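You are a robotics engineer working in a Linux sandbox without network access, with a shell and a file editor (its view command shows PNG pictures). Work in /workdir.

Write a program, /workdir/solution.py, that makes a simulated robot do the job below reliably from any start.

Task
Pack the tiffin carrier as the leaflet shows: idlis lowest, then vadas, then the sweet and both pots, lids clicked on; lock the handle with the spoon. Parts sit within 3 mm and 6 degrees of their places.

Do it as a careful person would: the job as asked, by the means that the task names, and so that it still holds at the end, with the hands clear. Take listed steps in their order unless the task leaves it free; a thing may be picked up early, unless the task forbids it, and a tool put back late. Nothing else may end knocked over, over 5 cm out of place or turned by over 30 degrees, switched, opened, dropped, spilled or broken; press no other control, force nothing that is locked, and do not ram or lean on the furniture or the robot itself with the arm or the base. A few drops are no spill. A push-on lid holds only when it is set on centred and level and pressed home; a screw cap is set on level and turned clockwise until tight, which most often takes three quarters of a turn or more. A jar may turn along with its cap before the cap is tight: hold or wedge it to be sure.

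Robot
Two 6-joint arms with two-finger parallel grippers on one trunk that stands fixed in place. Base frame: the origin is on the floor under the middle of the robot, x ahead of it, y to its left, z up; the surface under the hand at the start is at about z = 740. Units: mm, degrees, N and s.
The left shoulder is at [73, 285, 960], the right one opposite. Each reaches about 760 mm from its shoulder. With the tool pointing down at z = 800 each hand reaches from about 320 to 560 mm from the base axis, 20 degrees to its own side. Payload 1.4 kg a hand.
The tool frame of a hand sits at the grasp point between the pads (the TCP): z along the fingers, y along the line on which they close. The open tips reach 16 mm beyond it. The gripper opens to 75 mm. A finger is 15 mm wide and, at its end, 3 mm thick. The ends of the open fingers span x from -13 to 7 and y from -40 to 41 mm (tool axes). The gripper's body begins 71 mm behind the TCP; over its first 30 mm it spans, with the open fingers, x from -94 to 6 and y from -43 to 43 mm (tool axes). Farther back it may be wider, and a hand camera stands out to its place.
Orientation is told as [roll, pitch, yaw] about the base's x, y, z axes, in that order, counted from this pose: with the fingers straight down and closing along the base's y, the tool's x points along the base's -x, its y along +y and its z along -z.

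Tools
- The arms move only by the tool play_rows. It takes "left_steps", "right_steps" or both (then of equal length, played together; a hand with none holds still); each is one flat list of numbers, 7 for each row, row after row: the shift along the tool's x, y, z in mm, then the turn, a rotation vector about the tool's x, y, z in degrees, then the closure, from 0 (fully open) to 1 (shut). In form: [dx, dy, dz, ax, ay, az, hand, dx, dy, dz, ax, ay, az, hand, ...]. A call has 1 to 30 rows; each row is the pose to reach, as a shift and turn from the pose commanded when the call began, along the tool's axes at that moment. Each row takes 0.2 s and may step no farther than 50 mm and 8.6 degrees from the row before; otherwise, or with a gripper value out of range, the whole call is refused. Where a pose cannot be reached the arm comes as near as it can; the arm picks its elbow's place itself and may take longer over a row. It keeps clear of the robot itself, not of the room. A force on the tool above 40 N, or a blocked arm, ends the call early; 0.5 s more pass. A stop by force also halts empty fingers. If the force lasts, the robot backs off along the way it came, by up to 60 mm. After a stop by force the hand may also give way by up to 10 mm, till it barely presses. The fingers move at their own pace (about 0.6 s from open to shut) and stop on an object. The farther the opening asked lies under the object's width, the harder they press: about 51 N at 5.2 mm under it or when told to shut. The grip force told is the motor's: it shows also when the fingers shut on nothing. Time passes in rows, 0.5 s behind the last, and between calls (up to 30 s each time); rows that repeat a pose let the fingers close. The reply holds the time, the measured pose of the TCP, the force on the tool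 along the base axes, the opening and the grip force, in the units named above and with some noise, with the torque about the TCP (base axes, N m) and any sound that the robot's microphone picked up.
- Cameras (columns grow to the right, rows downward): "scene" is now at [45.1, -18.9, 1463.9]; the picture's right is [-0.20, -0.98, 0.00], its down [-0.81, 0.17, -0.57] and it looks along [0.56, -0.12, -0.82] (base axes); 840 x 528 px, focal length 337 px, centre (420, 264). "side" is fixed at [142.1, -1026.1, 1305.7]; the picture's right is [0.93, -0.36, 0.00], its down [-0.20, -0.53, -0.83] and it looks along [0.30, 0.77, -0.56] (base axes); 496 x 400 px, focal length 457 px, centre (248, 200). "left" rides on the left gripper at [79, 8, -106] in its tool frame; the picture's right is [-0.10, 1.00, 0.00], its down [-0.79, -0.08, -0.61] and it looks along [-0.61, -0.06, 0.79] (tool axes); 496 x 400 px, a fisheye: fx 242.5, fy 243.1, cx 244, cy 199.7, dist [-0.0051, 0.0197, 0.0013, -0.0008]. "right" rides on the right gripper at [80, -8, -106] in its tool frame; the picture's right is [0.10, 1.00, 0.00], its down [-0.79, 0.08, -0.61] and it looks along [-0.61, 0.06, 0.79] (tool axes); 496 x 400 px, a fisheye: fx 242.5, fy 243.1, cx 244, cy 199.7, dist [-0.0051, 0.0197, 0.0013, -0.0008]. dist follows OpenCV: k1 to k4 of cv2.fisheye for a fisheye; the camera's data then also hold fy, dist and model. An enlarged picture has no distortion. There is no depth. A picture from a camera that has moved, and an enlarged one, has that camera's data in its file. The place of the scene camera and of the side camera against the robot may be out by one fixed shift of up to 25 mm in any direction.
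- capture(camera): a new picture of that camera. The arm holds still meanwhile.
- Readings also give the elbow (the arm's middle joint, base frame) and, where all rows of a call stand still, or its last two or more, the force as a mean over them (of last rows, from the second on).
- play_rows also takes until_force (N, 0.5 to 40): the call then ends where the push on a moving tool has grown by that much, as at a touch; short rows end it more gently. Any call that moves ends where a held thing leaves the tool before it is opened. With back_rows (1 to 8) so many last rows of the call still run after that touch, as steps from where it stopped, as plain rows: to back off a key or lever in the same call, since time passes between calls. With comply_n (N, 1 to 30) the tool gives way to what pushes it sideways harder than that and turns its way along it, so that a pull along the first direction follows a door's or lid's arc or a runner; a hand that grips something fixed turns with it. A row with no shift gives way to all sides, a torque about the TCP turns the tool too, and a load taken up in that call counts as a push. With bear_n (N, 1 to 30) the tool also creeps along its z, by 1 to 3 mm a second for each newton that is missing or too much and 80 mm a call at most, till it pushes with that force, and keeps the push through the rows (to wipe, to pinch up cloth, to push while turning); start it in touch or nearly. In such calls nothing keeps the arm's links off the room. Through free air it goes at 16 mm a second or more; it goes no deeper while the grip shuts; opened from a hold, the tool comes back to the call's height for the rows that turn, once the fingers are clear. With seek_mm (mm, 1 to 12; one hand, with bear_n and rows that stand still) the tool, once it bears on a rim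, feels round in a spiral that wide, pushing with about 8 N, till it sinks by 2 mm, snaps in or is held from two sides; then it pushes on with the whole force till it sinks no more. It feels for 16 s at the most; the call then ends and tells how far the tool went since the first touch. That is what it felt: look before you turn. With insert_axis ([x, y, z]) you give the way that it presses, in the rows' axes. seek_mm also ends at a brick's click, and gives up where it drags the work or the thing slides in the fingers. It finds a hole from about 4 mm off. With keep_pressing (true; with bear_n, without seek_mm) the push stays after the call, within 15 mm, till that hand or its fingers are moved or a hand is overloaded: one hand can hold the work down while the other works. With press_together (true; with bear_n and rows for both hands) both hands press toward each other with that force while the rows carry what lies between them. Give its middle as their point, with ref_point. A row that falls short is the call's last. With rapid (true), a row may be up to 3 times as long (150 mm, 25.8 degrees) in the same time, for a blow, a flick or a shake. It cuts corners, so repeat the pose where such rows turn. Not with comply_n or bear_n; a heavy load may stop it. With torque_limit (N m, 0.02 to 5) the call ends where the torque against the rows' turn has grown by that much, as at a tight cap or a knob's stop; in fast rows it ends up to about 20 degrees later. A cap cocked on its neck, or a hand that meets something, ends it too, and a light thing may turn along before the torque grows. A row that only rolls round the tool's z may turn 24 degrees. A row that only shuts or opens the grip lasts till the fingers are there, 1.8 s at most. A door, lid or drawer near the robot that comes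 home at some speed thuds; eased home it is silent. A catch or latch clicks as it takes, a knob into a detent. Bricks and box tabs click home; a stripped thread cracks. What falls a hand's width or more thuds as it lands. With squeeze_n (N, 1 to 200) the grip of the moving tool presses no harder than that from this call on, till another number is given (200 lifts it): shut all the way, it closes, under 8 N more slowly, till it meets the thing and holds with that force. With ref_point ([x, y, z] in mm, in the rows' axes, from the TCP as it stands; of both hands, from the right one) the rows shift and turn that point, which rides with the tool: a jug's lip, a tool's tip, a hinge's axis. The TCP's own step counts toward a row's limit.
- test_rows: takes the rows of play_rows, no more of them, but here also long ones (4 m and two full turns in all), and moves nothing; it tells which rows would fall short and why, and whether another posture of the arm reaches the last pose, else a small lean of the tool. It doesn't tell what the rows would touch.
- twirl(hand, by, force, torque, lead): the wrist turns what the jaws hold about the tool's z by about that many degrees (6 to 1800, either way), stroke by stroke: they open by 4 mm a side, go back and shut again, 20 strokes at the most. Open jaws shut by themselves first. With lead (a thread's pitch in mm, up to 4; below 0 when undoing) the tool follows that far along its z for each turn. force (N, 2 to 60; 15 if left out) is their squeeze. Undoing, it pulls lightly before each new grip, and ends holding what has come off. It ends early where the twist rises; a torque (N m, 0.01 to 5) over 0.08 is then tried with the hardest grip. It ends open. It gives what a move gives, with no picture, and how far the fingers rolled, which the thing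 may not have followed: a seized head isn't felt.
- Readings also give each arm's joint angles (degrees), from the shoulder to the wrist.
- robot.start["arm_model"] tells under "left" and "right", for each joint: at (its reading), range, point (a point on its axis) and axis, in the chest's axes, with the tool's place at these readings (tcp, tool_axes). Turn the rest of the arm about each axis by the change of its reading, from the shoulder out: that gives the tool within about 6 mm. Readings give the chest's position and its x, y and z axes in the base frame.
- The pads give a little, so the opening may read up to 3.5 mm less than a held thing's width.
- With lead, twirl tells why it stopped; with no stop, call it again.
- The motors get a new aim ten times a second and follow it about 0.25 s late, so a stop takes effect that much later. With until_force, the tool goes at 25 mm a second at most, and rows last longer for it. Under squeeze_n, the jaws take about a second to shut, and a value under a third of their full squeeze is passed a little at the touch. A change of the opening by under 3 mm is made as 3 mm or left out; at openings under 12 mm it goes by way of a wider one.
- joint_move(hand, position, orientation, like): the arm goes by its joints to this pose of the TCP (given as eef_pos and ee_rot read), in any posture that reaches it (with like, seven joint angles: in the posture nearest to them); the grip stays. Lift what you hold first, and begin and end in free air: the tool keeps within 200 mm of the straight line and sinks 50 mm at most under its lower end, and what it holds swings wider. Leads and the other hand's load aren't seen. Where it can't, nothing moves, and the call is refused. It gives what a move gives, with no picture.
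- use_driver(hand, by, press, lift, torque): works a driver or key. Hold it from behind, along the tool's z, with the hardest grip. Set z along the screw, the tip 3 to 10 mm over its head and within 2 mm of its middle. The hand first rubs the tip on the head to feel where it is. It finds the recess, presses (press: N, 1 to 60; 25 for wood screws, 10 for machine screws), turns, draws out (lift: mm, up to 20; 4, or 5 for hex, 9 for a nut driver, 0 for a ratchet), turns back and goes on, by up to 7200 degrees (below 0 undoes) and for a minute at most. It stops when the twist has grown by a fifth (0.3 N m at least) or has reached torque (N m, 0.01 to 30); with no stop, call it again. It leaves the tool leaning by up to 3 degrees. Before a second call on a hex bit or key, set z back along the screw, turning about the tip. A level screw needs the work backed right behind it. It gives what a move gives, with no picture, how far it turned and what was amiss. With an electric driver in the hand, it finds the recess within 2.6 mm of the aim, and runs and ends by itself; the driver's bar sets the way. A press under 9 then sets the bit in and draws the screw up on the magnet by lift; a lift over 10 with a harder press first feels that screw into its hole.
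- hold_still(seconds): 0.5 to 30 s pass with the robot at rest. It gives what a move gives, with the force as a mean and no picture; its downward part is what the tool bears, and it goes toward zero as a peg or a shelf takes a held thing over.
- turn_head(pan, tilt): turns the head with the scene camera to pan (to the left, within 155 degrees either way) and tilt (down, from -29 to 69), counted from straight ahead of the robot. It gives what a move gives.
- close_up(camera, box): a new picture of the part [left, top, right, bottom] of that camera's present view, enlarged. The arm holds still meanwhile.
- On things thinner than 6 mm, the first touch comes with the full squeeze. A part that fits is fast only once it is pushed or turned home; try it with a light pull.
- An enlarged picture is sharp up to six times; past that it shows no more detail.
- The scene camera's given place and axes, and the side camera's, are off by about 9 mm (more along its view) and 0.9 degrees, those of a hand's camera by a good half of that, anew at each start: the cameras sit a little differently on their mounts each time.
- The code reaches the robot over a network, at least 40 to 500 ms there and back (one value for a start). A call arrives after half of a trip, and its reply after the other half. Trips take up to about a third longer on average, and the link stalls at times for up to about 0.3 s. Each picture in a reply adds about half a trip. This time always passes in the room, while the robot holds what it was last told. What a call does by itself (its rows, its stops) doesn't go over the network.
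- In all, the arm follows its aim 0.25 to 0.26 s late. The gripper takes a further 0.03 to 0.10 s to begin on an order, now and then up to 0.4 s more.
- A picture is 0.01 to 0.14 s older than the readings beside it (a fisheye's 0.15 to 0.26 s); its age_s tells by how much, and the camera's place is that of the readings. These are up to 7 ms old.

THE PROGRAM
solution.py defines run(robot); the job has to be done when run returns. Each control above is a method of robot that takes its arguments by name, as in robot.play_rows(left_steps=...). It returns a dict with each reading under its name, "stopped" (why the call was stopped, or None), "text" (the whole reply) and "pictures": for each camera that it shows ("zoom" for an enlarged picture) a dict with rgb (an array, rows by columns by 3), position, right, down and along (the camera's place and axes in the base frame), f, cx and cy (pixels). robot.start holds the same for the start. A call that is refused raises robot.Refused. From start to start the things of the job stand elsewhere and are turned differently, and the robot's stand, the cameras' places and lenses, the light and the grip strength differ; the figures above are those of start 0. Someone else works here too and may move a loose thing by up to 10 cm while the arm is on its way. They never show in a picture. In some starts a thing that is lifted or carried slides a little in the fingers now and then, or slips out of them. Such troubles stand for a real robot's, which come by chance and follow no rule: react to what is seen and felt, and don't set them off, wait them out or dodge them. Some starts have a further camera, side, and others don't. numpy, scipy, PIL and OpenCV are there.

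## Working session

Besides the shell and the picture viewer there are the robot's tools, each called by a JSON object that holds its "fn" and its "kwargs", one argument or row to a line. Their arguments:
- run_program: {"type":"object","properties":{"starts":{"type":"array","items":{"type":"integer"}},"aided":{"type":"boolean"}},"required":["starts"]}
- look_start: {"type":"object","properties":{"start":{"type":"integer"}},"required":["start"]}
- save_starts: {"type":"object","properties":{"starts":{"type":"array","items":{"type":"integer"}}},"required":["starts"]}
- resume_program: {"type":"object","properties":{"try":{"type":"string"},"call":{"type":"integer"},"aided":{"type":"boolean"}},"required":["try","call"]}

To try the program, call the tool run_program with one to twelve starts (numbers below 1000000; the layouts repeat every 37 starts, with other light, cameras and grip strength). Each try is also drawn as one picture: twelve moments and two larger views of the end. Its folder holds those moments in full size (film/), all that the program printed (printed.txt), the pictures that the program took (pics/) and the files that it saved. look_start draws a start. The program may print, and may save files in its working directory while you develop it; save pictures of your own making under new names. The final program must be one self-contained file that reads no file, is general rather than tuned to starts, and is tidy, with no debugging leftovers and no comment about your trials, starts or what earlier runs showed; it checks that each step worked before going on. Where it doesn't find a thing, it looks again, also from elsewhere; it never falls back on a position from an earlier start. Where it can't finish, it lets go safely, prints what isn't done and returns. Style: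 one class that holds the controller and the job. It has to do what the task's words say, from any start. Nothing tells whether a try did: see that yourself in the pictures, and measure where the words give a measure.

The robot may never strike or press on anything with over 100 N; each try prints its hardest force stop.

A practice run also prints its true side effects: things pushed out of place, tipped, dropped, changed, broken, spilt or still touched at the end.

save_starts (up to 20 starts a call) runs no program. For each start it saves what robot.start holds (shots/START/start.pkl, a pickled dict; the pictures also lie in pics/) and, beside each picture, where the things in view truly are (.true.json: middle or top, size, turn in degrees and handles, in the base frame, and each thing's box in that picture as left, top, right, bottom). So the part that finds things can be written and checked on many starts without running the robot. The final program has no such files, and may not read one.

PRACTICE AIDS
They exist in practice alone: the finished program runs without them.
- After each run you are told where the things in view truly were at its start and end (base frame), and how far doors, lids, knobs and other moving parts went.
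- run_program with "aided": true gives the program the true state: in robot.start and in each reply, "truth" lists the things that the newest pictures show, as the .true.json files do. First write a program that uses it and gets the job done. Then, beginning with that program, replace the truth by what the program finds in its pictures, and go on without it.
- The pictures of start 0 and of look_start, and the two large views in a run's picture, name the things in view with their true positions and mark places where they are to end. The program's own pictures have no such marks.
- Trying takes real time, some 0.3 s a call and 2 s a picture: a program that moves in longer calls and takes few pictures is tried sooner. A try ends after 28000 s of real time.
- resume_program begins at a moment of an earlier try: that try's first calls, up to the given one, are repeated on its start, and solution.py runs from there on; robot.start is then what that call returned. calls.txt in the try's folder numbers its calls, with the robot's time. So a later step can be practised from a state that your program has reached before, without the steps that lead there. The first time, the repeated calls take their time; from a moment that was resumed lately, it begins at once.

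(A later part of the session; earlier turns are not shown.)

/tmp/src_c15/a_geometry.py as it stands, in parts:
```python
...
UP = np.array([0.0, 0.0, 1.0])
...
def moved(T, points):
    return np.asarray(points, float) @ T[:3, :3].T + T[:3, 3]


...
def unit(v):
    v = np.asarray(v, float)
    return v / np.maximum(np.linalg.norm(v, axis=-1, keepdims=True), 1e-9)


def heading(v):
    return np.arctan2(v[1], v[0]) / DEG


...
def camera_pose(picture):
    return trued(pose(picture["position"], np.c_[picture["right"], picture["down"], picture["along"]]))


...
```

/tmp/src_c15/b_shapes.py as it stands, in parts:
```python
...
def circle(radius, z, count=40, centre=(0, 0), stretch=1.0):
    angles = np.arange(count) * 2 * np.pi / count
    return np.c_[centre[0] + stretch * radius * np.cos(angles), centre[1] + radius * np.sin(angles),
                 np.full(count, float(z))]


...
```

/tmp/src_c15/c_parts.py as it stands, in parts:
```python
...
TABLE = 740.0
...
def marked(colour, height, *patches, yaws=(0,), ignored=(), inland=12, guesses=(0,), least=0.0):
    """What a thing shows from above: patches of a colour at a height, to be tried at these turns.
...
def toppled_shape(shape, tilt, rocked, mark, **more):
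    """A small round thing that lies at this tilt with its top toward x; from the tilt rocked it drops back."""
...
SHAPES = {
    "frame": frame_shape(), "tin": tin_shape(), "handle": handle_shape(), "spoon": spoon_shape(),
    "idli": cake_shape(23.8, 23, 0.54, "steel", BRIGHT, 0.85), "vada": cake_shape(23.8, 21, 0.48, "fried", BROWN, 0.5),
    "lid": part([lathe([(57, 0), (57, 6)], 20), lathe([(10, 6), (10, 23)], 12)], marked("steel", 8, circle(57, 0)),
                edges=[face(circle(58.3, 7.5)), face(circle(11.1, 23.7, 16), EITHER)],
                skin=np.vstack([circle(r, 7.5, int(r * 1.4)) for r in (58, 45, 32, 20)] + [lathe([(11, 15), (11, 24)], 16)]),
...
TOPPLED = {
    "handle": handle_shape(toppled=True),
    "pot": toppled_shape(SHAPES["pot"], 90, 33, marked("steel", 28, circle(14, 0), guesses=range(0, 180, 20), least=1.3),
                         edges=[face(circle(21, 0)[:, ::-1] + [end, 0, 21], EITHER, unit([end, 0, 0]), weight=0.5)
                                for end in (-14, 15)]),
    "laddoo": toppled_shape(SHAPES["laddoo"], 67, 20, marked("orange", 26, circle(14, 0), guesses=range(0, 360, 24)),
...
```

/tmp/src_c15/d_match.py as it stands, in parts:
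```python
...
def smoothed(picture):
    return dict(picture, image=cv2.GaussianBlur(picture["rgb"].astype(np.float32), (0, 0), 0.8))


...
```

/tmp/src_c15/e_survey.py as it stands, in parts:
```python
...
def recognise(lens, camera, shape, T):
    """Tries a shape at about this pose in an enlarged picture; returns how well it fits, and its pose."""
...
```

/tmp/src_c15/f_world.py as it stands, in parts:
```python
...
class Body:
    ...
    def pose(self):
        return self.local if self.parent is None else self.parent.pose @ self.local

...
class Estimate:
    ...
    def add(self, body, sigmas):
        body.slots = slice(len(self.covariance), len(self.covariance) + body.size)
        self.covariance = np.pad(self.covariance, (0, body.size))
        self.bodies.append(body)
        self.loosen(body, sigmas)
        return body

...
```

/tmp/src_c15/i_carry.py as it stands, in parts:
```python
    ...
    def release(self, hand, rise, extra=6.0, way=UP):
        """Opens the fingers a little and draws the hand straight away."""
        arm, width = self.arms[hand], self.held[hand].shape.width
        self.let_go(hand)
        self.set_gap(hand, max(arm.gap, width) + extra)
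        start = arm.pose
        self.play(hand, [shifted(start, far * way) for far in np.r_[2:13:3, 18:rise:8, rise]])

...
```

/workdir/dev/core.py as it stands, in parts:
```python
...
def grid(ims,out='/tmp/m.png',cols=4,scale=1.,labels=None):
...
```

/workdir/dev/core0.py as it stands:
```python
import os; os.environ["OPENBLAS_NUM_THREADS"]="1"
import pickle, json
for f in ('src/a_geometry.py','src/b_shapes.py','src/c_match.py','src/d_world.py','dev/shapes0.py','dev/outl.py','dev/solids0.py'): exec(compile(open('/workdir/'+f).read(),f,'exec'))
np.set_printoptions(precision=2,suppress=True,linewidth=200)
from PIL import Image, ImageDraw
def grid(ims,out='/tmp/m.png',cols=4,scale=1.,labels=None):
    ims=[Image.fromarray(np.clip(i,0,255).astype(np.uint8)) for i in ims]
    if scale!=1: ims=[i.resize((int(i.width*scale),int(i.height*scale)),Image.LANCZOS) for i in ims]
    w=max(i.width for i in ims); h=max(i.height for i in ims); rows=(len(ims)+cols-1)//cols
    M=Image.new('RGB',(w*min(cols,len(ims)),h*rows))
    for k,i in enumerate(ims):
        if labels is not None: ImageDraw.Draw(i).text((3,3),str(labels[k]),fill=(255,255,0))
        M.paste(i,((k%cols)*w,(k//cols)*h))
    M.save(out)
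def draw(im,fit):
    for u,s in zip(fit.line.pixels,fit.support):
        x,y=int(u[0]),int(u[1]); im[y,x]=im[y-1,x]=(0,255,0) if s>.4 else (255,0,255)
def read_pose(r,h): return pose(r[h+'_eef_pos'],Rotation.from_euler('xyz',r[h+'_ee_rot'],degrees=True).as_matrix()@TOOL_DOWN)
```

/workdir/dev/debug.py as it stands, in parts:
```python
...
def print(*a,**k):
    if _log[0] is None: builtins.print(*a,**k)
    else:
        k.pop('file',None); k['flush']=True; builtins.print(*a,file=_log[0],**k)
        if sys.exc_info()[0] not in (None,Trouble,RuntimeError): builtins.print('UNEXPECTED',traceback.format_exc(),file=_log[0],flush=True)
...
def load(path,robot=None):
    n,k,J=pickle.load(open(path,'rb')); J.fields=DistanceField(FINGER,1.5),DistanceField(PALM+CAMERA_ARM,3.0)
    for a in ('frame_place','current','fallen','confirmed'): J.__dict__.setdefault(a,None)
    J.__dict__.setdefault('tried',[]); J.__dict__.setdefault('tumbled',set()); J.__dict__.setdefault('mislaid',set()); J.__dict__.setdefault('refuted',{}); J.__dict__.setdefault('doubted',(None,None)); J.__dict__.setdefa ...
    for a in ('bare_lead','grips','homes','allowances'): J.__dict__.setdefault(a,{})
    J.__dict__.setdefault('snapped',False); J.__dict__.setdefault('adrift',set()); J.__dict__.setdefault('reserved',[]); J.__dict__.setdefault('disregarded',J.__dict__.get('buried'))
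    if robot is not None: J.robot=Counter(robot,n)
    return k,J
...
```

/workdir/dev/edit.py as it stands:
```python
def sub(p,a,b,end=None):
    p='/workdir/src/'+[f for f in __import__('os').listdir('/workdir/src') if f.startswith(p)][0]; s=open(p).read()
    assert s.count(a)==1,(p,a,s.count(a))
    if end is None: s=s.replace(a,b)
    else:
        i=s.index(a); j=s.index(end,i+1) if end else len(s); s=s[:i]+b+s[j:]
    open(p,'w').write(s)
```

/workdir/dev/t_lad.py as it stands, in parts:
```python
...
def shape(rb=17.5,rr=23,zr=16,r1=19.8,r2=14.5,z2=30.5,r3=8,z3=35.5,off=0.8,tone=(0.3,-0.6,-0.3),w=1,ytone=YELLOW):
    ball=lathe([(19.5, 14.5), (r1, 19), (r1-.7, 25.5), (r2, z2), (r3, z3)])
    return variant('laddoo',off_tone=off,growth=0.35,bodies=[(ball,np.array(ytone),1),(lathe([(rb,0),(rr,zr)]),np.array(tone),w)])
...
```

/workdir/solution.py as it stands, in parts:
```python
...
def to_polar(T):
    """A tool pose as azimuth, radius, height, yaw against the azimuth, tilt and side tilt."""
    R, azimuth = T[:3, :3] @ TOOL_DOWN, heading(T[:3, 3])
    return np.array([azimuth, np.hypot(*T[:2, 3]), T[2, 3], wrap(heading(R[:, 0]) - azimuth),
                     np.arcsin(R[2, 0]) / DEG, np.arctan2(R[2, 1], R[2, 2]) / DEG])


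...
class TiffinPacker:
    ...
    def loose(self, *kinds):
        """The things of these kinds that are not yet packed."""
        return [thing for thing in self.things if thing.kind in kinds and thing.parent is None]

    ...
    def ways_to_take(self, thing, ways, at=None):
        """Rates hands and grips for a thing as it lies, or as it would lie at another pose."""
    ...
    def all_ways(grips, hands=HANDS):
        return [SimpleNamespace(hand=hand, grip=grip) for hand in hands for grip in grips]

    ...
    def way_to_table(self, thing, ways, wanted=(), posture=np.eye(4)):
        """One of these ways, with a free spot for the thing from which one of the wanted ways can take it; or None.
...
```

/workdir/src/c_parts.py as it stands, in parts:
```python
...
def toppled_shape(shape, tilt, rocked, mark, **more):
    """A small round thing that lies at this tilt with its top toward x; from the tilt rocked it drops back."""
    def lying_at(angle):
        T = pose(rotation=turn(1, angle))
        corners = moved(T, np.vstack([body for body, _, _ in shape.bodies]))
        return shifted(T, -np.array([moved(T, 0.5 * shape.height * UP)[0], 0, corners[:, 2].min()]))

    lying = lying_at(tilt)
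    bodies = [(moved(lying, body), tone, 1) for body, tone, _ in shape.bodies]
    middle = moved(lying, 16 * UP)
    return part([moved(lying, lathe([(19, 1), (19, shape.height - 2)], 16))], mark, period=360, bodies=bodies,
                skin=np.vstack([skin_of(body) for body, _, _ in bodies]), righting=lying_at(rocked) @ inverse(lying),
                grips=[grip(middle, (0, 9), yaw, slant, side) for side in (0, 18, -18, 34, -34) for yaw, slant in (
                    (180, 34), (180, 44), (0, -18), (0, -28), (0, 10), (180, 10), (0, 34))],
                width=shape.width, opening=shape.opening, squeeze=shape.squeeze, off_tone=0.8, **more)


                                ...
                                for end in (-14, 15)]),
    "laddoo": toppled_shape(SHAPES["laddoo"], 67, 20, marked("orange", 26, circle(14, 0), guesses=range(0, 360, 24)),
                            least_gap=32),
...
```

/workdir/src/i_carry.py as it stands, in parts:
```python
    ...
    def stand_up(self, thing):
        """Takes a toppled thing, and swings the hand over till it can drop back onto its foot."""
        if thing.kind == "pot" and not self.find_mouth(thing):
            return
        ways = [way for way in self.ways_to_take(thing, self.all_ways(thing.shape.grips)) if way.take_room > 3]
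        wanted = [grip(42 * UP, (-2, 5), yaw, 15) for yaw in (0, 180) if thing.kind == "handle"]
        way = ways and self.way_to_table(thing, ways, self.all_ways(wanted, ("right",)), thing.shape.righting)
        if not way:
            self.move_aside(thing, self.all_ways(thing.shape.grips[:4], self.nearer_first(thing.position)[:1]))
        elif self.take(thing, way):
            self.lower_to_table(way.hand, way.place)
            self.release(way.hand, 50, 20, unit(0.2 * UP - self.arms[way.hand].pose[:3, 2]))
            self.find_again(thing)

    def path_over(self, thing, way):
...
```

```bash
cd /workdir; cat > /tmp/e1.py <<'EOF'
exec(open('/workdir/dev/edit.py').read())
sub('c', "    middle = moved(lying, 16 * UP)\n", "    middle = moved(lying, min(16, 0.6 * shape.height) * UP)\n")
sub('c', """    "laddoo": toppled_shape(SHAPES["laddoo"], 67""", """    "cap": toppled_shape(SHAPES["cap"], 90, 25, marked("blue", 24, circle(12, 0), guesses=range(0, 180, 20))),
    "laddoo": toppled_shape(SHAPES["laddoo"], 67""")
sub('i', """            self.release(way.hand, 50, 20, unit(0.2 * UP - self.arms[way.hand].pose[:3, 2]))
""", """            self.release(way.hand, 50, 20, unit(0.2 * UP - self.arms[way.hand].pose[:3, 2]))
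            self.tumbled.add(thing)
""")
EOF
python /tmp/e1.py; ls runs/044_start20 runs/044_start20/pics | head -150 | tr '\n' ' '; cat dev/see.py; cat dev/core.py | head -30; sed -n '/^def recognise/,/^def /p' src/*.py
```

```text
runs/044_start20: calls.txt ck0.pkl ck1.pkl ck2.pkl dbg face1_cap.pkl face2_cap.pkl face3_cap.pkl film film.png log.txt moves.pkl pics printed.txt solution.py  runs/044_start20/pics: 000_left.json 000_left.png 000_right.json 000_right.png 000_scene.json 000_scene.png 000_side.json 000_side.png 008_scene.json 008_scene.png 009_scene.json 009_scene.png 010_zoom.json 010_zoom.png 011_zoom.json 011_zoom.png 012_zoom.json 012_zoom.png 013_zoom.json 013_zoom.png 014_zoom.json 014_zoom.png 016_zoom.json 016_zoom.png 017_zoom.json 017_zoom.png 018_zoom.json 018_zoom.png 019_zoom.json 019_zoom.png 020_zoom.json 020_zoom.png 022_zoom.json 022_zoom.png 023_zoom.json 023_zoom.png 024_zoom.json 024_zoom.png 025_zoom.json 025_zoom.png 026_zoom.json 026_zoom.png 027_zoom.json 027_zoom.png 028_zoom.json 028_zoom.png 029_zoom.json 029_zoom.png 030_zoom.json 030_zoom.png 036_zoom.json 036_zoom.png 037_left.json 037_left.png 041_zoom.json 041_zoom.png 042_left.json 042_left.png 047_zoom.json 047_zoom.png 048_left.json 048_left.png 051_left.json 051_left.png 059_zoom.json 059_zoom.png 060_right.json 060_right.png 064_zoom.json 064_zoom.png 065_right.json 065_right.png 070_zoom.json 070_zoom.png 071_right.json 071_right.png 074_right.json 074_right.png 076_zoom.json 076_zoom.png 077_zoom.json 077_zoom.png 083_zoom.json 083_zoom.png 085_zoom.json 085_zoom.png 090_zoom.json 090_zoom.png 103_scene.json 103_scene.png 104_zoom.json 104_zoom.png 105_zoom.json 105_zoom.png 109_zoom.json 109_zoom.png 110_zoom.json 110_zoom.png 114_zoom.json 114_zoom.png 116_zoom.json 116_zoom.png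 121_zoom.json 121_zoom.png 132_scene.json 132_scene.png 133_zoom.json 133_zoom.png 134_zoom.json 134_zoom.png 137_zoom.json 137_zoom.png 138_zoom.json 138_zoom.png 143_zoom.json 143_zoom.png 145_zoom.json 145_zoom.png 150_zoom.json 150_zoom.png 162_scene.json 162_scene.png 163_zoom.json 163_zoom.png 164_zoom.json 164_zoom.png 166_scene.json 166_scene.png 167_scene.json 167_scene.png 168_zoom.json 168_zoom.png import sys,glob,os
from PIL import Image,ImageDraw
d=sorted(glob.glob(f'/workdir/runs/{sys.argv[1]}*'))[0]; ns=[]
have=sorted(int(os.path.basename(f)[:-4]) for f in glob.glob(d+'/dbg/*.jpg'))
cols=4; sc=1.
for a in sys.argv[2:]:
    if a[0]=='c': cols=int(a[1:])
    elif a[0]=='s': sc=float(a[1:])
    elif '-' in a: lo,hi=map(int,a.split('-')); ns+=[n for n in have if lo<=n<=hi]
    else: ns.append(int(a))
ims=[Image.open(f'{d}/dbg/{n}.jpg') for n in ns]
ims=[i.resize((int(i.width*sc),int(i.height*sc)),Image.LANCZOS) for i in ims]
w=max(i.width for i in ims);h=max(i.height for i in ims);cols=min(cols,len(ims))
M=Image.new('RGB',(w*cols,h*((len(ims)+cols-1)//cols)))
for k,(n,i) in enumerate(zip(ns,ims)):
    ImageDraw.Draw(i).text((3,3),str(n),fill=(255,255,0)); M.paste(i,((k%cols)*w,(k//cols)*h))
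M.save('/tmp/m.png'); print(ns)
import os; os.environ["OPENBLAS_NUM_THREADS"]="1"
import pickle, json, glob, time, sys
_src=''.join(open(f).read() for f in sorted(glob.glob('/workdir/src/*.py'))); _f=f'/tmp/all_{hash(_src)%1000 if 0 else 0}.py'; open(_f,'w').write(_src); exec(compile(_src,_f,'exec'))
np.set_printoptions(precision=2,suppress=True,linewidth=200)
from PIL import Image, ImageDraw
def grid(ims,out='/tmp/m.png',cols=4,scale=1.,labels=None):
    ims=[Image.fromarray(np.clip(i,0,255).astype(np.uint8)) for i in ims]
    if scale!=1: ims=[i.resize((int(i.width*scale),int(i.height*scale)),Image.LANCZOS) for i in ims]
    w=max(i.width for i in ims); h=max(i.height for i in ims); rows=(len(ims)+cols-1)//cols
    M=Image.new('RGB',(w*min(cols,len(ims)),h*rows))
    for k,i in enumerate(ims):
        if labels is not None: ImageDraw.Draw(i).text((3,3),str(labels[k]),fill=(255,255,0))
        M.paste(i,((k%cols)*w,(k//cols)*h))
    M.save(out)
def draw(im,fit,ok=True):
    for u,s in zip(fit.line.pixels,fit.support):
        x,y=int(u[0]),int(u[1]); im[y,x]=im[y-1,x]=((0,255,0) if ok else (255,255,0)) if s>.4 else (255,0,255)
KIND={'tiffin frame':'frame','tiffin tin':'tin','idli':'idli','vada':'vada','chutney pot':'pot','laddoo sweet':'laddoo','tiffin lid':'lid','carrying handle':'handle','tiffin spoon':'spoon'}
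def survey_data():
    out={}
    for d in glob.glob('/workdir/runs/013_start*')+glob.glob('/workdir/runs/009_start*'):
        L=pickle.load(open(d+'/log.pkl','rb')); P=[e for e in L if e['kind']=='pic' and e['h']=='scene']
        out[int(d.split('start')[1])]=([e['pic'] for e in P],P[0]['truth'] or L[0]['r']['truth'])
    return dict(sorted(out.items()))
def recognise(lens, camera, shape, T):
    """Tries a shape at about this pose in an enlarged picture; returns how well it fits, and its pose."""
    for turned in (0.1, 4.0) if shape.spun else (9.0, 4.0) if shape.mark.guesses[1:] else (4.0,):
        fit = match(lens, shape, inverse(camera) @ T, np.diag(np.square([6, 6, 7, 0.6, 0.6, turned])), ())
        if fit is None:
            return 0.0, T
        T = T @ from_vector(fit.change)
        if turned < 1:
            T = T @ pose(yaw=best_turn(lens, shape, inverse(camera) @ T)[0])
    return fit.score - 0.01 * (fit.change[2] / 7) ** 2, T


# ---------------------------------------------------------------- what is known, and how well

class Body:
    """Something with a pose that is known against its parent (None: the robot's base)."""
    size = 6

    def __init__(self, local, parent=None, kind=None):
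        self.local, self.parent, self.kind, self.shape = local, parent, kind, SHAPES.get(kind)
        self.slots = None

    @property
    def pose(self):
        return self.local if self.parent is None else self.parent.pose @ self.local

    @property
    def position(self):
        return self.pose[:3, 3]

    def motions(self):
        return twists(self.pose)

    def correct(self, change):
        self.local = trued(self.local @ from_vector(change))


class Arm(Body):
    """A tool whose joints are off their readings by a lasting and a passing error each."""
    size = 12
    OFFSET = np.array([1.0, 2.2, 2.4, 2.7, 1.5, 2.0])
    PLAY = np.array([0.15, 0.15, 0.12, 0.2, 0.2, 0.15])
    PLAY_RANGE, PLAY_STROKE = 150.0, 30.0

    def __init__(self, shoulder):
        super().__init__(np.eye(4), shoulder)
        self.errors, self.read, self.gap = np.zeros(12), np.zeros(6), FULL_GAP

    @property
    def offsets(self):
        return self.errors[:6] + self.errors[6:]

    def motions(self):
        _, points, axes = arm_chain(self.read + self.offsets)
        return twists(self.parent.pose) @ np.tile(np.c_[np.cross(points, axes) * DEG, axes].T, 2)

    def correct(self, change=0.0):
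        self.errors += change
        self.local = arm_chain(self.read + self.offsets)[0]


class Estimate:
    """One Kalman filter over the arms' errors, the cameras' mounts and the poses of all things."""

    def __init__(self):
        self.bodies, self.covariance = [], np.zeros((0, 0))

    def add(self, body, sigmas):
        body.slots = slice(len(self.covariance), len(self.covariance) + body.size)
        self.covariance = np.pad(self.covariance, (0, body.size))
        self.bodies.append(body)
        self.loosen(body, sigmas)
        return body

    def loosen(self, body, sigmas):
        self.covariance[body.slots, body.slots] += np.diag(np.square(sigmas, dtype=float))

    def jacobian(self, body, against):
        """How the state moves a body against another one, in the first body's axes."""
        J = np.zeros((6, len(self.covariance)))
        for link, sign in ((body, 1), (against, -1)):
            while link is not None:
                J[:, link.slots] += sign * link.motions()
                link = link.parent
        return twists(inverse(body.pose)) @ J

    def spread(self, body, against):
        J = self.jacobian(body, against)
        return J @ self.covariance @ J.T + 1e-6 * np.eye(6)

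    def update(self, body, against, change, information):
        """Takes in that the body's pose against the other is best changed so, by this much evidence."""
        link, spread = self.covariance @ self.jacobian(body, against).T, self.spread(body, against)
        step = link @ np.linalg.solve(spread, change)
        self.covariance -= link @ np.linalg.solve(np.eye(6) + information @ spread, information) @ link.T
        self.covariance = (self.covariance + self.covariance.T) / 2
        for each in self.bodies:
            each.correct(step[each.slots])

    def constrain(self, body, against, local, sigmas):
        """Takes in that the body has about this pose against the other."""
        information, spread = np.diag(1 / np.square(sigmas, dtype=float)), self.spread(body, against)
        miss = to_vector(inverse(body.pose) @ (local if against is None else against.pose @ local))
        self.update(body, against, np.linalg.solve(np.eye(6) + spread @ information, spread @ information @ miss),
                    information)

    def transform(self, slots, rows):
        self.covariance[slots] = rows @ self.covariance
        self.covariance[:, slots] = self.covariance @ rows.T

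    def put(self, body, local, sigmas, parent=None):
        """Forgets what was known of the body and starts anew from this pose."""
        self.covariance[body.slots] = self.covariance[:, body.slots] = 0
        body.local, body.parent = local, parent
        self.loosen(body, sigmas)

    def rename(self, body, symmetry):
        """Counts a symmetric body's pose from other axes."""
        self.transform(body.slots, twists(inverse(symmetry)) @ np.eye(len(self.covariance))[body.slots])
        body.local = body.local @ symmetry

    def attach(self, body, parent):
        """From now on the body moves with this parent."""
        self.transform(body.slots, self.jacobian(body, parent))
        body.local, body.parent = body.pose if parent is None else inverse(parent.pose) @ body.pose, parent

    def move_arm(self, arm, read):
        """New joint readings: the farther the joints went, the more their passing errors change."""
        keep = np.exp(-np.abs(read - arm.read).sum() / arm.PLAY_RANGE - np.abs(read - arm.read) / arm.PLAY_STROKE)
        keep = np.r_[np.ones(6), keep]
        self.transform(arm.slots, np.eye(len(self.covariance))[arm.slots] * keep[:, None])
        self.loosen(arm, np.r_[np.zeros(6), arm.PLAY] * np.sqrt(1 - keep ** 2))
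        arm.read, arm.errors = read, arm.errors * keep
        arm.correct()


# ---------------------------------------------------------------- the robot and its job

class Trouble(Exception):
    """A step did not work."""


def raised(T, height):
```

```bash
cd /workdir; cat dev/replay.py | head -50; cat dev/debug.py | head -120; grep -n "sighting\|TROUBLE" runs/044_start20/log.txt | tail -30
```

```text
import sys; sys.path.insert(0,'/workdir/dev')
from core0 import *
d=json.load(open('/workdir/dev/dim.json'))
def replay(run,d,show=False):
    L=pickle.load(open(f'/workdir/runs/{run}/log.pkl','rb')); S=L[0]['r']; P=[e for e in L if e['kind']=='pic']
    E=Estimate(); arms={};cams={};X0={}
    for h in HANDS:
        arms[h]=E.add(Arm(h),np.r_[1,1,1,2,2,2,JOINT_PLAY]); X0[h]=inverse(read_pose(S,h))@camera_pose(S['pictures'][h])
        cams[h]=E.add(Body(X0[h].copy(),arms[h]),[5,5,5,.4,.4,.4])
    cams['scene']=E.add(Body(camera_pose(P[12]['pic'])),[14,14,14,.7,.7,.7])
    things=[]
    for t in S['truth']:
        k=KIND[t['name']]
        things.append(E.add(Body(pose(np.r_[t['centre'][:2],t['foot_top_z'][0]],yaw=t['yaw']+(180 if k=='spoon' else 0)),None,k,outline(k,d)),[.3,.3,.3 if k in('spoon','idli','vada') else .1,.1,.1,.3]))
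    # blue lids from the scene picture
    c=P[12]['pic']; im=c['rgb'].astype(int); m=(im[...,2]-im[...,0]>50)&(im[...,2]-im[...,1]>20); lab,n=ndimage.label(m); C=camera_pose(c)
    for i in np.argsort(-np.bincount(lab.ravel())[1:])[:2]:
        v,u=np.array(ndimage.center_of_mass(lab==i+1))+.5; r=C[:3,:3]@[(u-c['cx'])/c['f'],(v-c['cy'])/c['f'],1]; p=C[:3,3]+r*(746-C[2,3])/r[2]
        things.append(E.add(Body(pose([p[0],p[1],740]),None,'cap',outline('cap',d)),[25,25,.1,.1,.1,.1]))
    views=[];ims=[]
    for i,e in enumerate(P):
        h=e['h']; c=e['pic']; cam=cams[h]; im=c['rgb'].copy() if show else None
        if h in HANDS:
            a=arms[h]; E.move_arm(a,joints_for(h,camera_pose(c)@inverse(X0[h]))); a.gap=e['r'][h+'_finger_gap']
        if i<12:
            a.shape=outline('finger',d,a.gap)
            f=match(c,a.shape,inverse(cam.local),E.spread(a,cam),np.zeros((0,22,4)))
            if f and f.score>.5 and i%6<5: E.update(a,cam,f.change,f.information)
            views.append(dict(h=h,pic=c,finger=True,gap=a.gap,run=run,i=i)); continue
        def solids():
            Ci=inverse(cam.pose)
            return np.concatenate([move_planes(Ci@t.pose,SOL[t.kind]) for t in things]+([move_planes(inverse(cam.local),gripper_solids(a.gap))] if h in HANDS else []))
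        sol=solids(); seen=[]
        order=sorted(range(len(things)),key=lambda j:(things[j].kind=='cap',things[j].kind in('idli','vada','frame'),np.linalg.norm(things[j].position-cam.position)))
        for j in order:
            t=things[j]; T=inverse(cam.pose)@t.pose
            if T[2,3]<30 or (h in HANDS and np.linalg.norm(T[:3,3])>480): continue
            u=project(c,T[:3,3])[0]
            if np.abs(u-np.array(c['rgb'].shape[1::-1])/2).max()>900: continue
            f=match(c,t.shape,T,E.spread(t,cam),sol)
            if f is None or f.line.share<.4: continue
            ok=f.score>.4 and f.surprise<40
            if ok: E.update(t,cam,f.change,f.information*.5); seen.append(j)
            if show: draw(im,f)
            if not ok and show: print(i,t.kind,round(f.score,2),round(f.surprise))
        views.append(dict(h=h,pic=c,finger=False,C=cam.pose,seen=seen,read=a.read.copy() if h in HANDS else None,gap=a.gap,sol=solids(),run=run,i=i,cmd=None))
        c.pop('image',None)
        if show: ims.append(im)
    for h in HANDS: print(run,h,arms[h].errors[:6],to_vector(inverse(X0[h])@cams[h].local))
    print('scene',to_vector(inverse(camera_pose(P[12]['pic']))@cams['scene'].local))
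exec(open('/workdir/dev/core.py').read())
import traceback, builtins
_log=[None]
def print(*a,**k):
    if _log[0] is None: builtins.print(*a,**k)
    else:
        k.pop('file',None); k['flush']=True; builtins.print(*a,file=_log[0],**k)
        if sys.exc_info()[0] not in (None,Trouble,RuntimeError): builtins.print('UNEXPECTED',traceback.format_exc(),file=_log[0],flush=True)
_TI=Trouble.__init__
def _ti(s,*a):
    _TI(s,*a)
    if _log[0] is not None: print('   TROUBLE',a[0],'@','/'.join(f.name for f in traceback.extract_stack()[-7:-1]))
Trouble.__init__=_ti
_match=match; LAST=[None,0]
def match(*a,**k):
    LAST[0]=_match(*a,**k); LAST[1]+=1; return LAST[0]
class Counter:
    """counts calls, keeps the newest truth"""
    def __init__(s,robot,n=0): s.r=robot; s.n=n; s.start=robot.start; s.Refused=robot.Refused; s.truth=robot.start.get('truth'); s.t=0; s.pics=0
    def __getattr__(s,name):
        f=getattr(s.r,name)
        def g(**k):
            s.n+=1
            r=f(**k)
            if r.get('truth'): s.truth=r['truth']
            s.t=r.get('time',s.t)
            if r.get('stopped'): print(f'   #{s.n} STOPPED {name}:',r['stopped'])
            for line in r.get('text','').split('\n'):
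                if any(w in line.lower() for w in ('sound','click','snap','thud','heard','left the','slip','slid')): print(f'   #{s.n} TEXT',line[:300])
            return r
        return g
def fmt(a,p=1): return '['+' '.join(f'{x:.{p}f}' for x in np.ravel(a))+']'
class Debug(TiffinPacker):
    def name(s,b):
        if b.kind is None: return 'fingers'
        return b.kind+str([t for t in s.things if t.kind==b.kind].index(b))
    def picture(s,camera,*a,**k):
        lens=super().picture(camera,*a,**k); lens['n']=s.robot.n; lens['over']=np.clip(lens['rgb'].astype(float),0,255).astype(np.uint8).copy(); return lens
    def measure(s,camera,lens,body,shape,screens,*a,**k):
        LAST[0]=None; sp=np.sqrt(np.diag(s.world.spread(body,s.cameras[camera])))
        Tc=inverse(s.cameras[camera].pose)@body.pose; pr=s.world.spread(body,s.cameras[camera]); LAST[1]=0
        r=super().measure(camera,lens,body,shape,screens,*a,**k); f=r or LAST[0]
        if f is not None and body.kind:
            os.makedirs('dbg',exist_ok=True); fn=f"dbg/{lens['n']}.pkl"
            with open(fn,'ab') as fh:
                if fh.tell()==0: pickle.dump({**{k:v for k,v in lens.items() if k not in('rgb','image','over')},'png':cv2.imencode('.png',lens['rgb'])[1]},fh)
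                pickle.dump(dict(kind=body.kind,closed=body.shape is CLOSED_POT,T=Tc,prior=pr,screens=np.float32(screens),after=inverse(s.cameras[camera].pose)@body.pose,ok=r is not None,camera=camera),fh)
        if f is not None:
            print(f"      ~{lens['n']} {camera[0]} {s.name(body)} {'ok' if r else 'REJ'}{LAST[1]} sc {f.score:.2f} sh {f.line.share:.2f} su {f.surprise:.0f} ch {fmt(f.change)} pr {fmt(sp[:3])}")
            if 'over' in lens:
                draw(lens['over'],f,r is not None); os.makedirs('dbg',exist_ok=True)
                Image.fromarray(lens['over']).save(f"dbg/{lens['n']}.jpg",quality=90)
        return r
    def note(s,*a):
        print(f'   #{s.robot.n} NOTE',*[fmt(x,2) if isinstance(x,np.ndarray) else (f'{x:.2f}' if isinstance(x,float) else x) for x in a],flush=True)
    def send(s,hand,aims,options,alarms=0):
        n=s.robot.n; r=super().send(hand,aims,options,alarms)
        with open('moves.pkl','ab') as f: pickle.dump(dict(n=s.robot.n,calls=s.robot.n-n,hand=hand,aims=np.array([joints_for(shifted(a,-SHOULDER[hand])) for a in aims]),read=s.arms[hand].read.copy(),cmd=joints_for(shifted(s.command[hand],-SHOULDER[hand])),ok=r and not alarms,options=options,load=s.held[hand] and s.held[hand].kind,F=s.reply[hand+'_wrist_force'],joints=s.reply.get(hand+'_joint angles'),t=s.robot.t),f)
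        return r
    def reach(s,hand,T,*a,**k):
        n=s.robot.n; m0=s.miss(hand,T); r=super().reach(hand,T,*a,**k)
        if s.robot.n>n: print(f'      #{s.robot.n} reach {hand} {m0:.1f}>{r:.1f} in {s.robot.n-n} off {fmt((T-s.arms[hand].pose)[:3,3])} lead {fmt(s.lead[hand])} F {fmt(s.reply[hand+"_wrist_force"])}')
        return r
    def set_gap(s,hand,gap,**o):
        super().set_gap(hand,gap,**o); print(f"      #{s.robot.n} gap {hand} {gap:.0f} {o} -> {s.arms[hand].gap} F {s.reply[hand+'_finger_force']}")
    def take(s,thing,way,*a):
        P=to_polar(way.grip); print(f"  #{s.robot.n} TAKE {s.name(thing)} {way.hand} tilt {P[4]:.0f} side {P[5]:.0f} room {way.take_room:.0f}/{getattr(way,'put_room',0):.0f} at {fmt(thing.position,0)}",flush=True)
        r=super().take(thing,way,*a); print(f"  #{s.robot.n} taken {r}"+(f" in hand off {fmt(to_vector(inverse(inverse(way.grip))@thing.local))}" if r else ''),flush=True); return r
    def travel(s,hand,goal,**k):
        n=s.robot.n; super().travel(hand,goal,**k); print(f"      #{s.robot.n} travel {hand} to {fmt(to_polar(shifted(goal,-SHOULDER[hand])),0)} miss {s.miss(hand,goal):.1f}")
    def report(s,rel=True):
        T=s.robot.truth or []
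        f=[t for t in T if t['name']=='tiffin frame']
        for t in s.things:
            c=[x for x in T if KIND.get(x['name'])==t.kind]
            mid=moved(t.pose,[0,0,t.shape.height/2]); d=''
            if c:
                x=min(c,key=lambda x:np.linalg.norm(np.array(x['centre'])-mid)); e=mid-np.array(x['centre'])
                if np.linalg.norm(e)<60: d=fmt(e)+(f" yaw {wrap(heading(t.pose[:,0])-x['yaw'],min(t.shape.period,180)):.1f}" if t.shape.period else '')
            print('     ',s.name(t),fmt(t.position),f'{heading(t.pose[:,0]):.0f}',d)
        for h in HANDS: print('     ',h,'offsets',fmt(s.arms[h].errors[:6]),'shoulder',fmt(to_vector(s.arms[h].parent.local)-np.r_[SHOULDER[h],0,0,0]),'cam',fmt(to_vector(inverse(s.mounts[h])@s.cameras[h].local)))
    def in_frame(s):
        T=s.robot.truth or []; f=[t for t in T if t['name']=='tiffin frame']
        if not f: return
        yaw=heading(s.frame.pose[:,0]); yaw+=wrap(f[0]['yaw']-yaw,180)
        F=inverse(pose(np.r_[f[0]['centre'][:2],TABLE],yaw=yaw))
        print('   TRUE in frame:',' '.join(f"{KIND.get(t['name'],t['name'])}{fmt(moved(F,t['centre']))}y{wrap(t['yaw']-yaw,180):.0f}t{t['tilt']:.0f}" for t in T if np.linalg.norm(moved(F,t['centre'])[:2])<70))
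    def recover(s):
        s.nrec=getattr(s,'nrec',0)+1; print(f'  #{s.robot.n} RECOVER {s.nrec}'); pickle.dump((s.robot.n,-1,s),open(f'ckrec{s.nrec}.pkl','wb')); s.in_frame(); super().recover()
    def __getstate__(s):
        return {k:v for k,v in s.__dict__.items() if k not in ('robot','fields')}
def _body_state(s): return {**{k:v for k,v in s.__dict__.items() if k!='shape'},'closed':s.shape is CLOSED_POT,'toppled':s.shape is not None and s.shape.righting is not None}
def _body_set(s,d): s.__dict__.update(d); s.shape=CLOSED_POT if d.get('closed') else TOPPLED[s.kind] if d.get('toppled') else SHAPES.get(s.kind)
Body.__getstate__=_body_state; Body.__setstate__=_body_set
import types
_mod=types.ModuleType('tiffin_dev'); sys.modules['tiffin_dev']=_mod
for _c in (Body,Arm,Estimate,PlanView,Debug): _c.__module__='tiffin_dev'; setattr(_mod,_c.__name__,_c)
def load(path,robot=None):
    n,k,J=pickle.load(open(path,'rb')); J.fields=DistanceField(FINGER,1.5),DistanceField(PALM+CAMERA_ARM,3.0)
    for a in ('frame_place','current','fallen','confirmed'): J.__dict__.setdefault(a,None)
    J.__dict__.setdefault('tried',[]); J.__dict__.setdefault('tumbled',set()); J.__dict__.setdefault('mislaid',set()); J.__dict__.setdefault('refuted',{}); J.__dict__.setdefault('doubted',(None,None)); J.__dict__.setdefault('body_margin',0.)
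    for a in ('bare_lead','grips','homes','allowances'): J.__dict__.setdefault(a,{})
    J.__dict__.setdefault('snapped',False); J.__dict__.setdefault('adrift',set()); J.__dict__.setdefault('reserved',[]); J.__dict__.setdefault('disregarded',J.__dict__.get('buried'))
    if robot is not None: J.robot=Counter(robot,n)
    return k,J
def debug_run(robot,resume=None,until=99,extra=None,tries=5,nofood=(),foodonly=(),nopots=()):
    Debug.TRIES=tries; me=int(os.getcwd().split('start')[-1].split('_')[0])
    if me in foodonly: until=11
    _log[0]=open('log.txt','w')
    first,J=(0,Debug(Counter(robot))) if resume is None else load('/workdir/runs/'+resume,robot)
    t0=time.time()
    try:
        for k,(name,step) in enumerate(J.steps()):
            if k<first or (me in nofood and k in (4,5,6,8,9,10)) or (me in nopots and k in (4,5,6,8,9,10,12,13,14,15,16)): continue
            pickle.dump((J.robot.n,k,J),open(f'ck{k}.pkl','wb'))
            if k>=until: break
            print(f'STEP {k} {name} call {J.robot.n} t {J.robot.t:.0f} real {time.time()-t0:.0f} cpu {time.process_time():.0f}',flush=True)
            if not J.attempt(name,step): raise RuntimeError('gave up at '+name)
            if k<2: J.report()
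            else: J.in_frame()
24:   #21 NOTE sighting idli False 0.97 0.87961507 [457.57 314.86 746.26] 0.07
25:   #21 NOTE sighting vada False 0.91 0.9888286 [405.39 148.09 745.20] 0.08
26:   #21 NOTE sighting vada False 0.91 0.9839248 [393.09 226.12 744.71] -0.07
27:   #21 NOTE sighting vada False 0.90 0.9814414 [380.76 303.96 744.41] -0.17
28:   #21 NOTE sighting lid False 0.91 0.9455299 [668.93 -531.16 750.89] 0.19
29:   #21 NOTE sighting lid False 0.36 0.78099316 [777.82 357.42 745.37] -0.52
30:   #21 NOTE sighting lid False 0.35 0.7609592 [696.65 100.91 746.51] -0.22
31:   #21 NOTE sighting lid False 0.39 0.73665 [656.29 -104.50 738.01] 0.31
32:   #21 NOTE sighting lid False 0.38 0.722489 [711.46 -315.79 746.54] -0.56
33:   #22 NOTE sighting pot False 0.83 0.9944905 [536.55 -151.56 746.25] -0.11
34:   #23 NOTE sighting pot False 0.80 0.9612655 [385.21 -572.85 749.38] 0.18
35:   #24 NOTE sighting cap False 0.91 0.9907297 [390.93 -26.03 745.86] 0.34
36:   #25 NOTE sighting cap False 0.90 0.98131377 [436.65 -194.70 746.63] -0.21
37:   #26 NOTE sighting laddoo False 0.75 0.7689229 [491.45 -36.63 744.61] -0.05
203:   #84 NOTE sighting cap False 0.92 0.9880726 [392.34 -26.20 742.40] 0.10
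204:   #85 NOTE sighting cap False 0.91 0.9748427 [437.29 -210.23 744.11] 0.08
227:   #108 NOTE sighting cap False 0.93 0.9919978 [392.41 -26.74 742.33] 0.10
228:   #109 NOTE sighting cap False 0.92 0.97590387 [442.85 -231.23 741.96] -0.06
251:   #134 NOTE sighting cap False 0.92 0.9834308 [391.81 -26.48 742.09] 0.09
252:   #135 NOTE sighting cap False 0.21 0.64345616 [457.66 -234.18 739.04] 0.15
254:   #139 NOTE sighting cap False 0.91 0.98624784 [383.10 -22.42 746.53] 0.09
255:   #140 NOTE sighting cap False 0.19 0.6302165 [456.22 -233.51 736.67] 0.20
257:   #144 NOTE sighting cap False 0.90 0.98668087 [399.86 -25.61 746.26] -0.18
258:   #145 NOTE sighting cap False 0.21 0.72207755 [474.46 -243.38 735.58] -0.12
261:   #149 NOTE sighting cap False 0.92 0.91617304 [392.25 -28.67 742.49] -0.53
262:   #150 NOTE sighting cap False 0.09 0.28901887 [463.73 -220.35 744.64] 0.13
266:   #156 NOTE sighting cap False 0.87 0.8808042 [388.16 -30.44 739.69] 0.18
267:   #157 NOTE sighting cap False 0.21 0.8450786 [445.74 -247.15 735.86] 0.10
269:   TROUBLE lost the cap @ <module>/run/debug_run/extra/turn_up/find_again
270:   TROUBLE lost the cap
```

```bash
cd /workdir; cat > dev/t_edge.py <<'EOF'
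exec(open('/workdir/dev/core.py').read())
def lens_of(f):
    j=json.load(open(f+'.json')); j['rgb']=np.array(Image.open(f+'.png').convert('RGB'))
    for k in ('position','right','down','along'): j[k]=np.array(j[k],float)
    return j
ims=[];lab=[]
for run,ns in (('044_start20',(104,105,133,134,137,138,143,145,150)),('044_start21',(115,))):
  for n in ns:
    f=f'/workdir/runs/{run}/pics/{n:03d}_zoom'
    if not os.path.exists(f+'.png'): continue
    lens=smoothed(lens_of(f)); eye=camera_pose(lens); im=lens['rgb'].astype(int)
    m=(im[...,2]-im[...,0]>50)&(im[...,2]-im[...,1]>20); L,k=ndimage.label(m)
    for i in np.argsort(-np.bincount(L.ravel())[1:])[:2]:
        if (L==i+1).sum()<200: continue
        v,u=np.array(ndimage.center_of_mass(L==i+1))+.5; r=eye[:3,:3]@[(u-lens['cx'])/lens['f'],(v-lens['cy'])/lens['f'],1]
        out=[]
        for shape in (SHAPES['cap'],TOPPLED['cap']):
            p=eye[:3,3]+r*(TABLE+shape.mark.height-eye[2,3])/r[2]; T=pose([p[0],p[1],TABLE])
            fit,T=max((recognise(lens,eye,shape,T@pose(yaw=y)) for y in shape.mark.guesses),key=lambda t:t[0])
            out.append((round(fit,2),T[:3,3].round(),round(heading(T[:,0]))))
        print(run,n,out)
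        ims.append(lens['rgb'][max(int(v)-90,0):int(v)+90,max(int(u)-90,0):int(u)+90]); lab.append(f'{n} {out[0][0]} {out[1][0]}')
grid(ims,cols=6,labels=lab)
EOF
python dev/t_edge.py; cat runs/044_start20/pics/143_zoom.json
```

```text
044_start20 104 [(np.float64(0.91), array([391., -26., 746.]), 0), (np.float64(0.37), array([381., -24., 737.]), 167)]
044_start20 104 [(np.float64(0.9), array([ 440., -213.,  747.]), 0), (np.float64(0.64), array([ 431., -208.,  742.]), 147)]
044_start20 105 [(np.float64(0.91), array([391., -26., 746.]), 0), (np.float64(0.35), array([381., -24., 736.]), 166)]
044_start20 105 [(np.float64(0.9), array([ 440., -213.,  747.]), 0), (np.float64(0.63), array([ 431., -208.,  742.]), 146)]
044_start20 133 [(np.float64(0.92), array([391., -26., 746.]), 1), (np.float64(0.37), array([382., -24., 735.]), 167)]
044_start20 133 [(np.float64(0.91), array([ 445., -234.,  746.]), 0), (np.float64(0.54), array([ 438., -230.,  740.]), 153)]
044_start20 134 [(np.float64(0.91), array([391., -26., 746.]), 0), (np.float64(0.36), array([381., -24., 736.]), 165)]
044_start20 134 [(np.float64(0.91), array([ 445., -234.,  746.]), 0), (np.float64(0.5), array([ 437., -229.,  741.]), 157)]
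044_start20 137 [(np.float64(0.78), array([ 446., -223.,  742.]), 0), (np.float64(0.32), array([ 433., -236.,  730.]), 41)]
044_start20 138 [(np.float64(0.83), array([ 446., -223.,  743.]), 0), (np.float64(0.33), array([ 431., -238.,  731.]), 41)]
044_start20 143 [(np.float64(0.88), array([ 449., -232.,  742.]), 0), (np.float64(0.42), array([ 414., -213.,  780.]), -3)]
044_start20 145 [(np.float64(0.85), array([ 449., -233.,  742.]), 0), (np.float64(0.3), array([ 440., -208.,  754.]), 131)]
044_start20 150 [(np.float64(0.27), array([ 473., -421.,  736.]), 0), (np.float64(0.35), array([ 442., -344.,  749.]), 159)]
044_start21 115 [(np.float64(0.12), array([ 518., -390.,  734.]), 0), (np.float64(0.9), array([ 498., -388.,  754.]), 62)]
{"position": [422.9, -99.1, 809.4], "right": [0.9776, 0.205, -0.0462], "down": [0.0749, -0.1343, 0.9881], "along": [0.1963, -0.9695, -0.1467], "f": 636.3, "cx": 240.0, "cy": 464.7, "age_s": 0.195}
```

View /tmp/m.png

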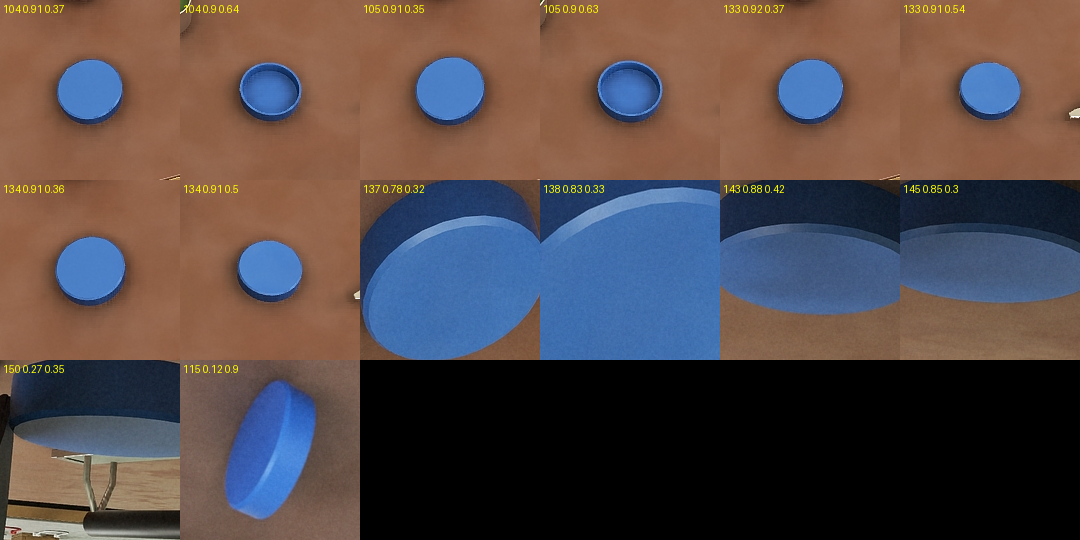

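```bash
cd /workdir; sed -i "s/for run,ns in .*/for run,ns in (('044_start20',(163,164,168,169,170,172,173,174,175,178,179,183,184,185,186)),):/" dev/t_edge.py; python dev/t_edge.py; cat > /tmp/t2.py <<'EOF'
exec(open('/workdir/dev/debug.py').read())
k,J=load('/workdir/runs/044_start20/ck2.pkl')
J.note=lambda *a:0
cap=J.loose('cap')[1]; cap.shape=TOPPLED['cap']
for yaw in (0,45,90,135):
    cap.local=pose((457,-234,TABLE),yaw=yaw); t0=time.time()
    ways=[w for w in J.ways_to_take(cap,J.all_ways(cap.shape.grips)) if w.take_room>3]
    way=ways and J.way_to_table(cap,ways,[],cap.shape.righting)
    print(yaw,len(ways),way and (way.hand,way.take_room,way.put_room,way.place[:3,3],to_polar(way.grip)[3:]),time.time()-t0)
EOF
python /tmp/t2.py; python dev/build.py; cp solution.py /tmp/sol_v2.py
```

```text
044_start20 163 [(np.float64(0.91), array([391., -26., 746.]), 0), (np.float64(0.37), array([382., -24., 735.]), 166)]
044_start20 163 [(np.float64(0.22), array([ 465., -241.,  735.]), 0), (np.float64(0.95), array([ 452., -237.,  746.]), 121)]
044_start20 164 [(np.float64(0.9), array([391., -26., 746.]), 0), (np.float64(0.35), array([381., -24., 736.]), 166)]
044_start20 164 [(np.float64(0.24), array([ 465., -244.,  745.]), 0), (np.float64(0.95), array([ 452., -237.,  746.]), 121)]
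044_start20 168 [(np.float64(0.91), array([383., -22., 746.]), 0), (np.float64(0.36), array([373., -26., 736.]), 23)]
044_start20 168 [(np.float64(0.22), array([ 457., -237.,  744.]), 0), (np.float64(0.95), array([ 445., -233.,  745.]), 121)]
044_start20 169 [(np.float64(0.95), array([384., -22., 745.]), 0), (np.float64(0.36), array([381., -15., 742.]), 27)]
044_start20 169 [(np.float64(0.21), array([ 456., -237.,  744.]), 0), (np.float64(0.95), array([ 444., -233.,  746.]), 121)]
044_start20 173 [(np.float64(0.9), array([400., -26., 746.]), 0), (np.float64(0.38), array([390., -23., 737.]), 160)]
044_start20 173 [(np.float64(0.23), array([ 474., -243.,  736.]), 0), (np.float64(0.95), array([ 460., -237.,  748.]), 121)]
044_start20 174 [(np.float64(0.9), array([400., -26., 747.]), 0), (np.float64(0.37), array([390., -23., 738.]), 163)]
044_start20 174 [(np.float64(0.25), array([ 473., -245.,  746.]), 0), (np.float64(0.95), array([ 460., -237.,  748.]), 121)]
044_start20 178 [(np.float64(0.88), array([407., -20., 745.]), 0), (np.float64(0.28), array([401., -37., 744.]), 68)]
044_start20 179 [(np.float64(0.09), array([ 470., -230.,  736.]), 0), (np.float64(0.92), array([ 454., -229.,  742.]), 117)]
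044_start20 186 [(np.float64(0.75), array([400., -50., 743.]), 0), (np.float64(0.26), array([370., -39., 744.]), 7)]
0 6 None 16.240779638290405
45 7 None 21.45496153831482
90 16 ('right', np.float64(9.092537920700863), np.float64(30.498417965770045), array([ 470.74, -258.6 ,  744.08]), array([-180.,   34.,    0.])) 0.8118345737457275
135 16 ('right', np.float64(25.03557136758195), np.float64(31.442964703359237), array([ 449.26, -221.4 ,  744.08]), array([-180.,   44.,    0.])) 0.6190063953399658
2717 lines; longest 136 ; over 130: 4
```

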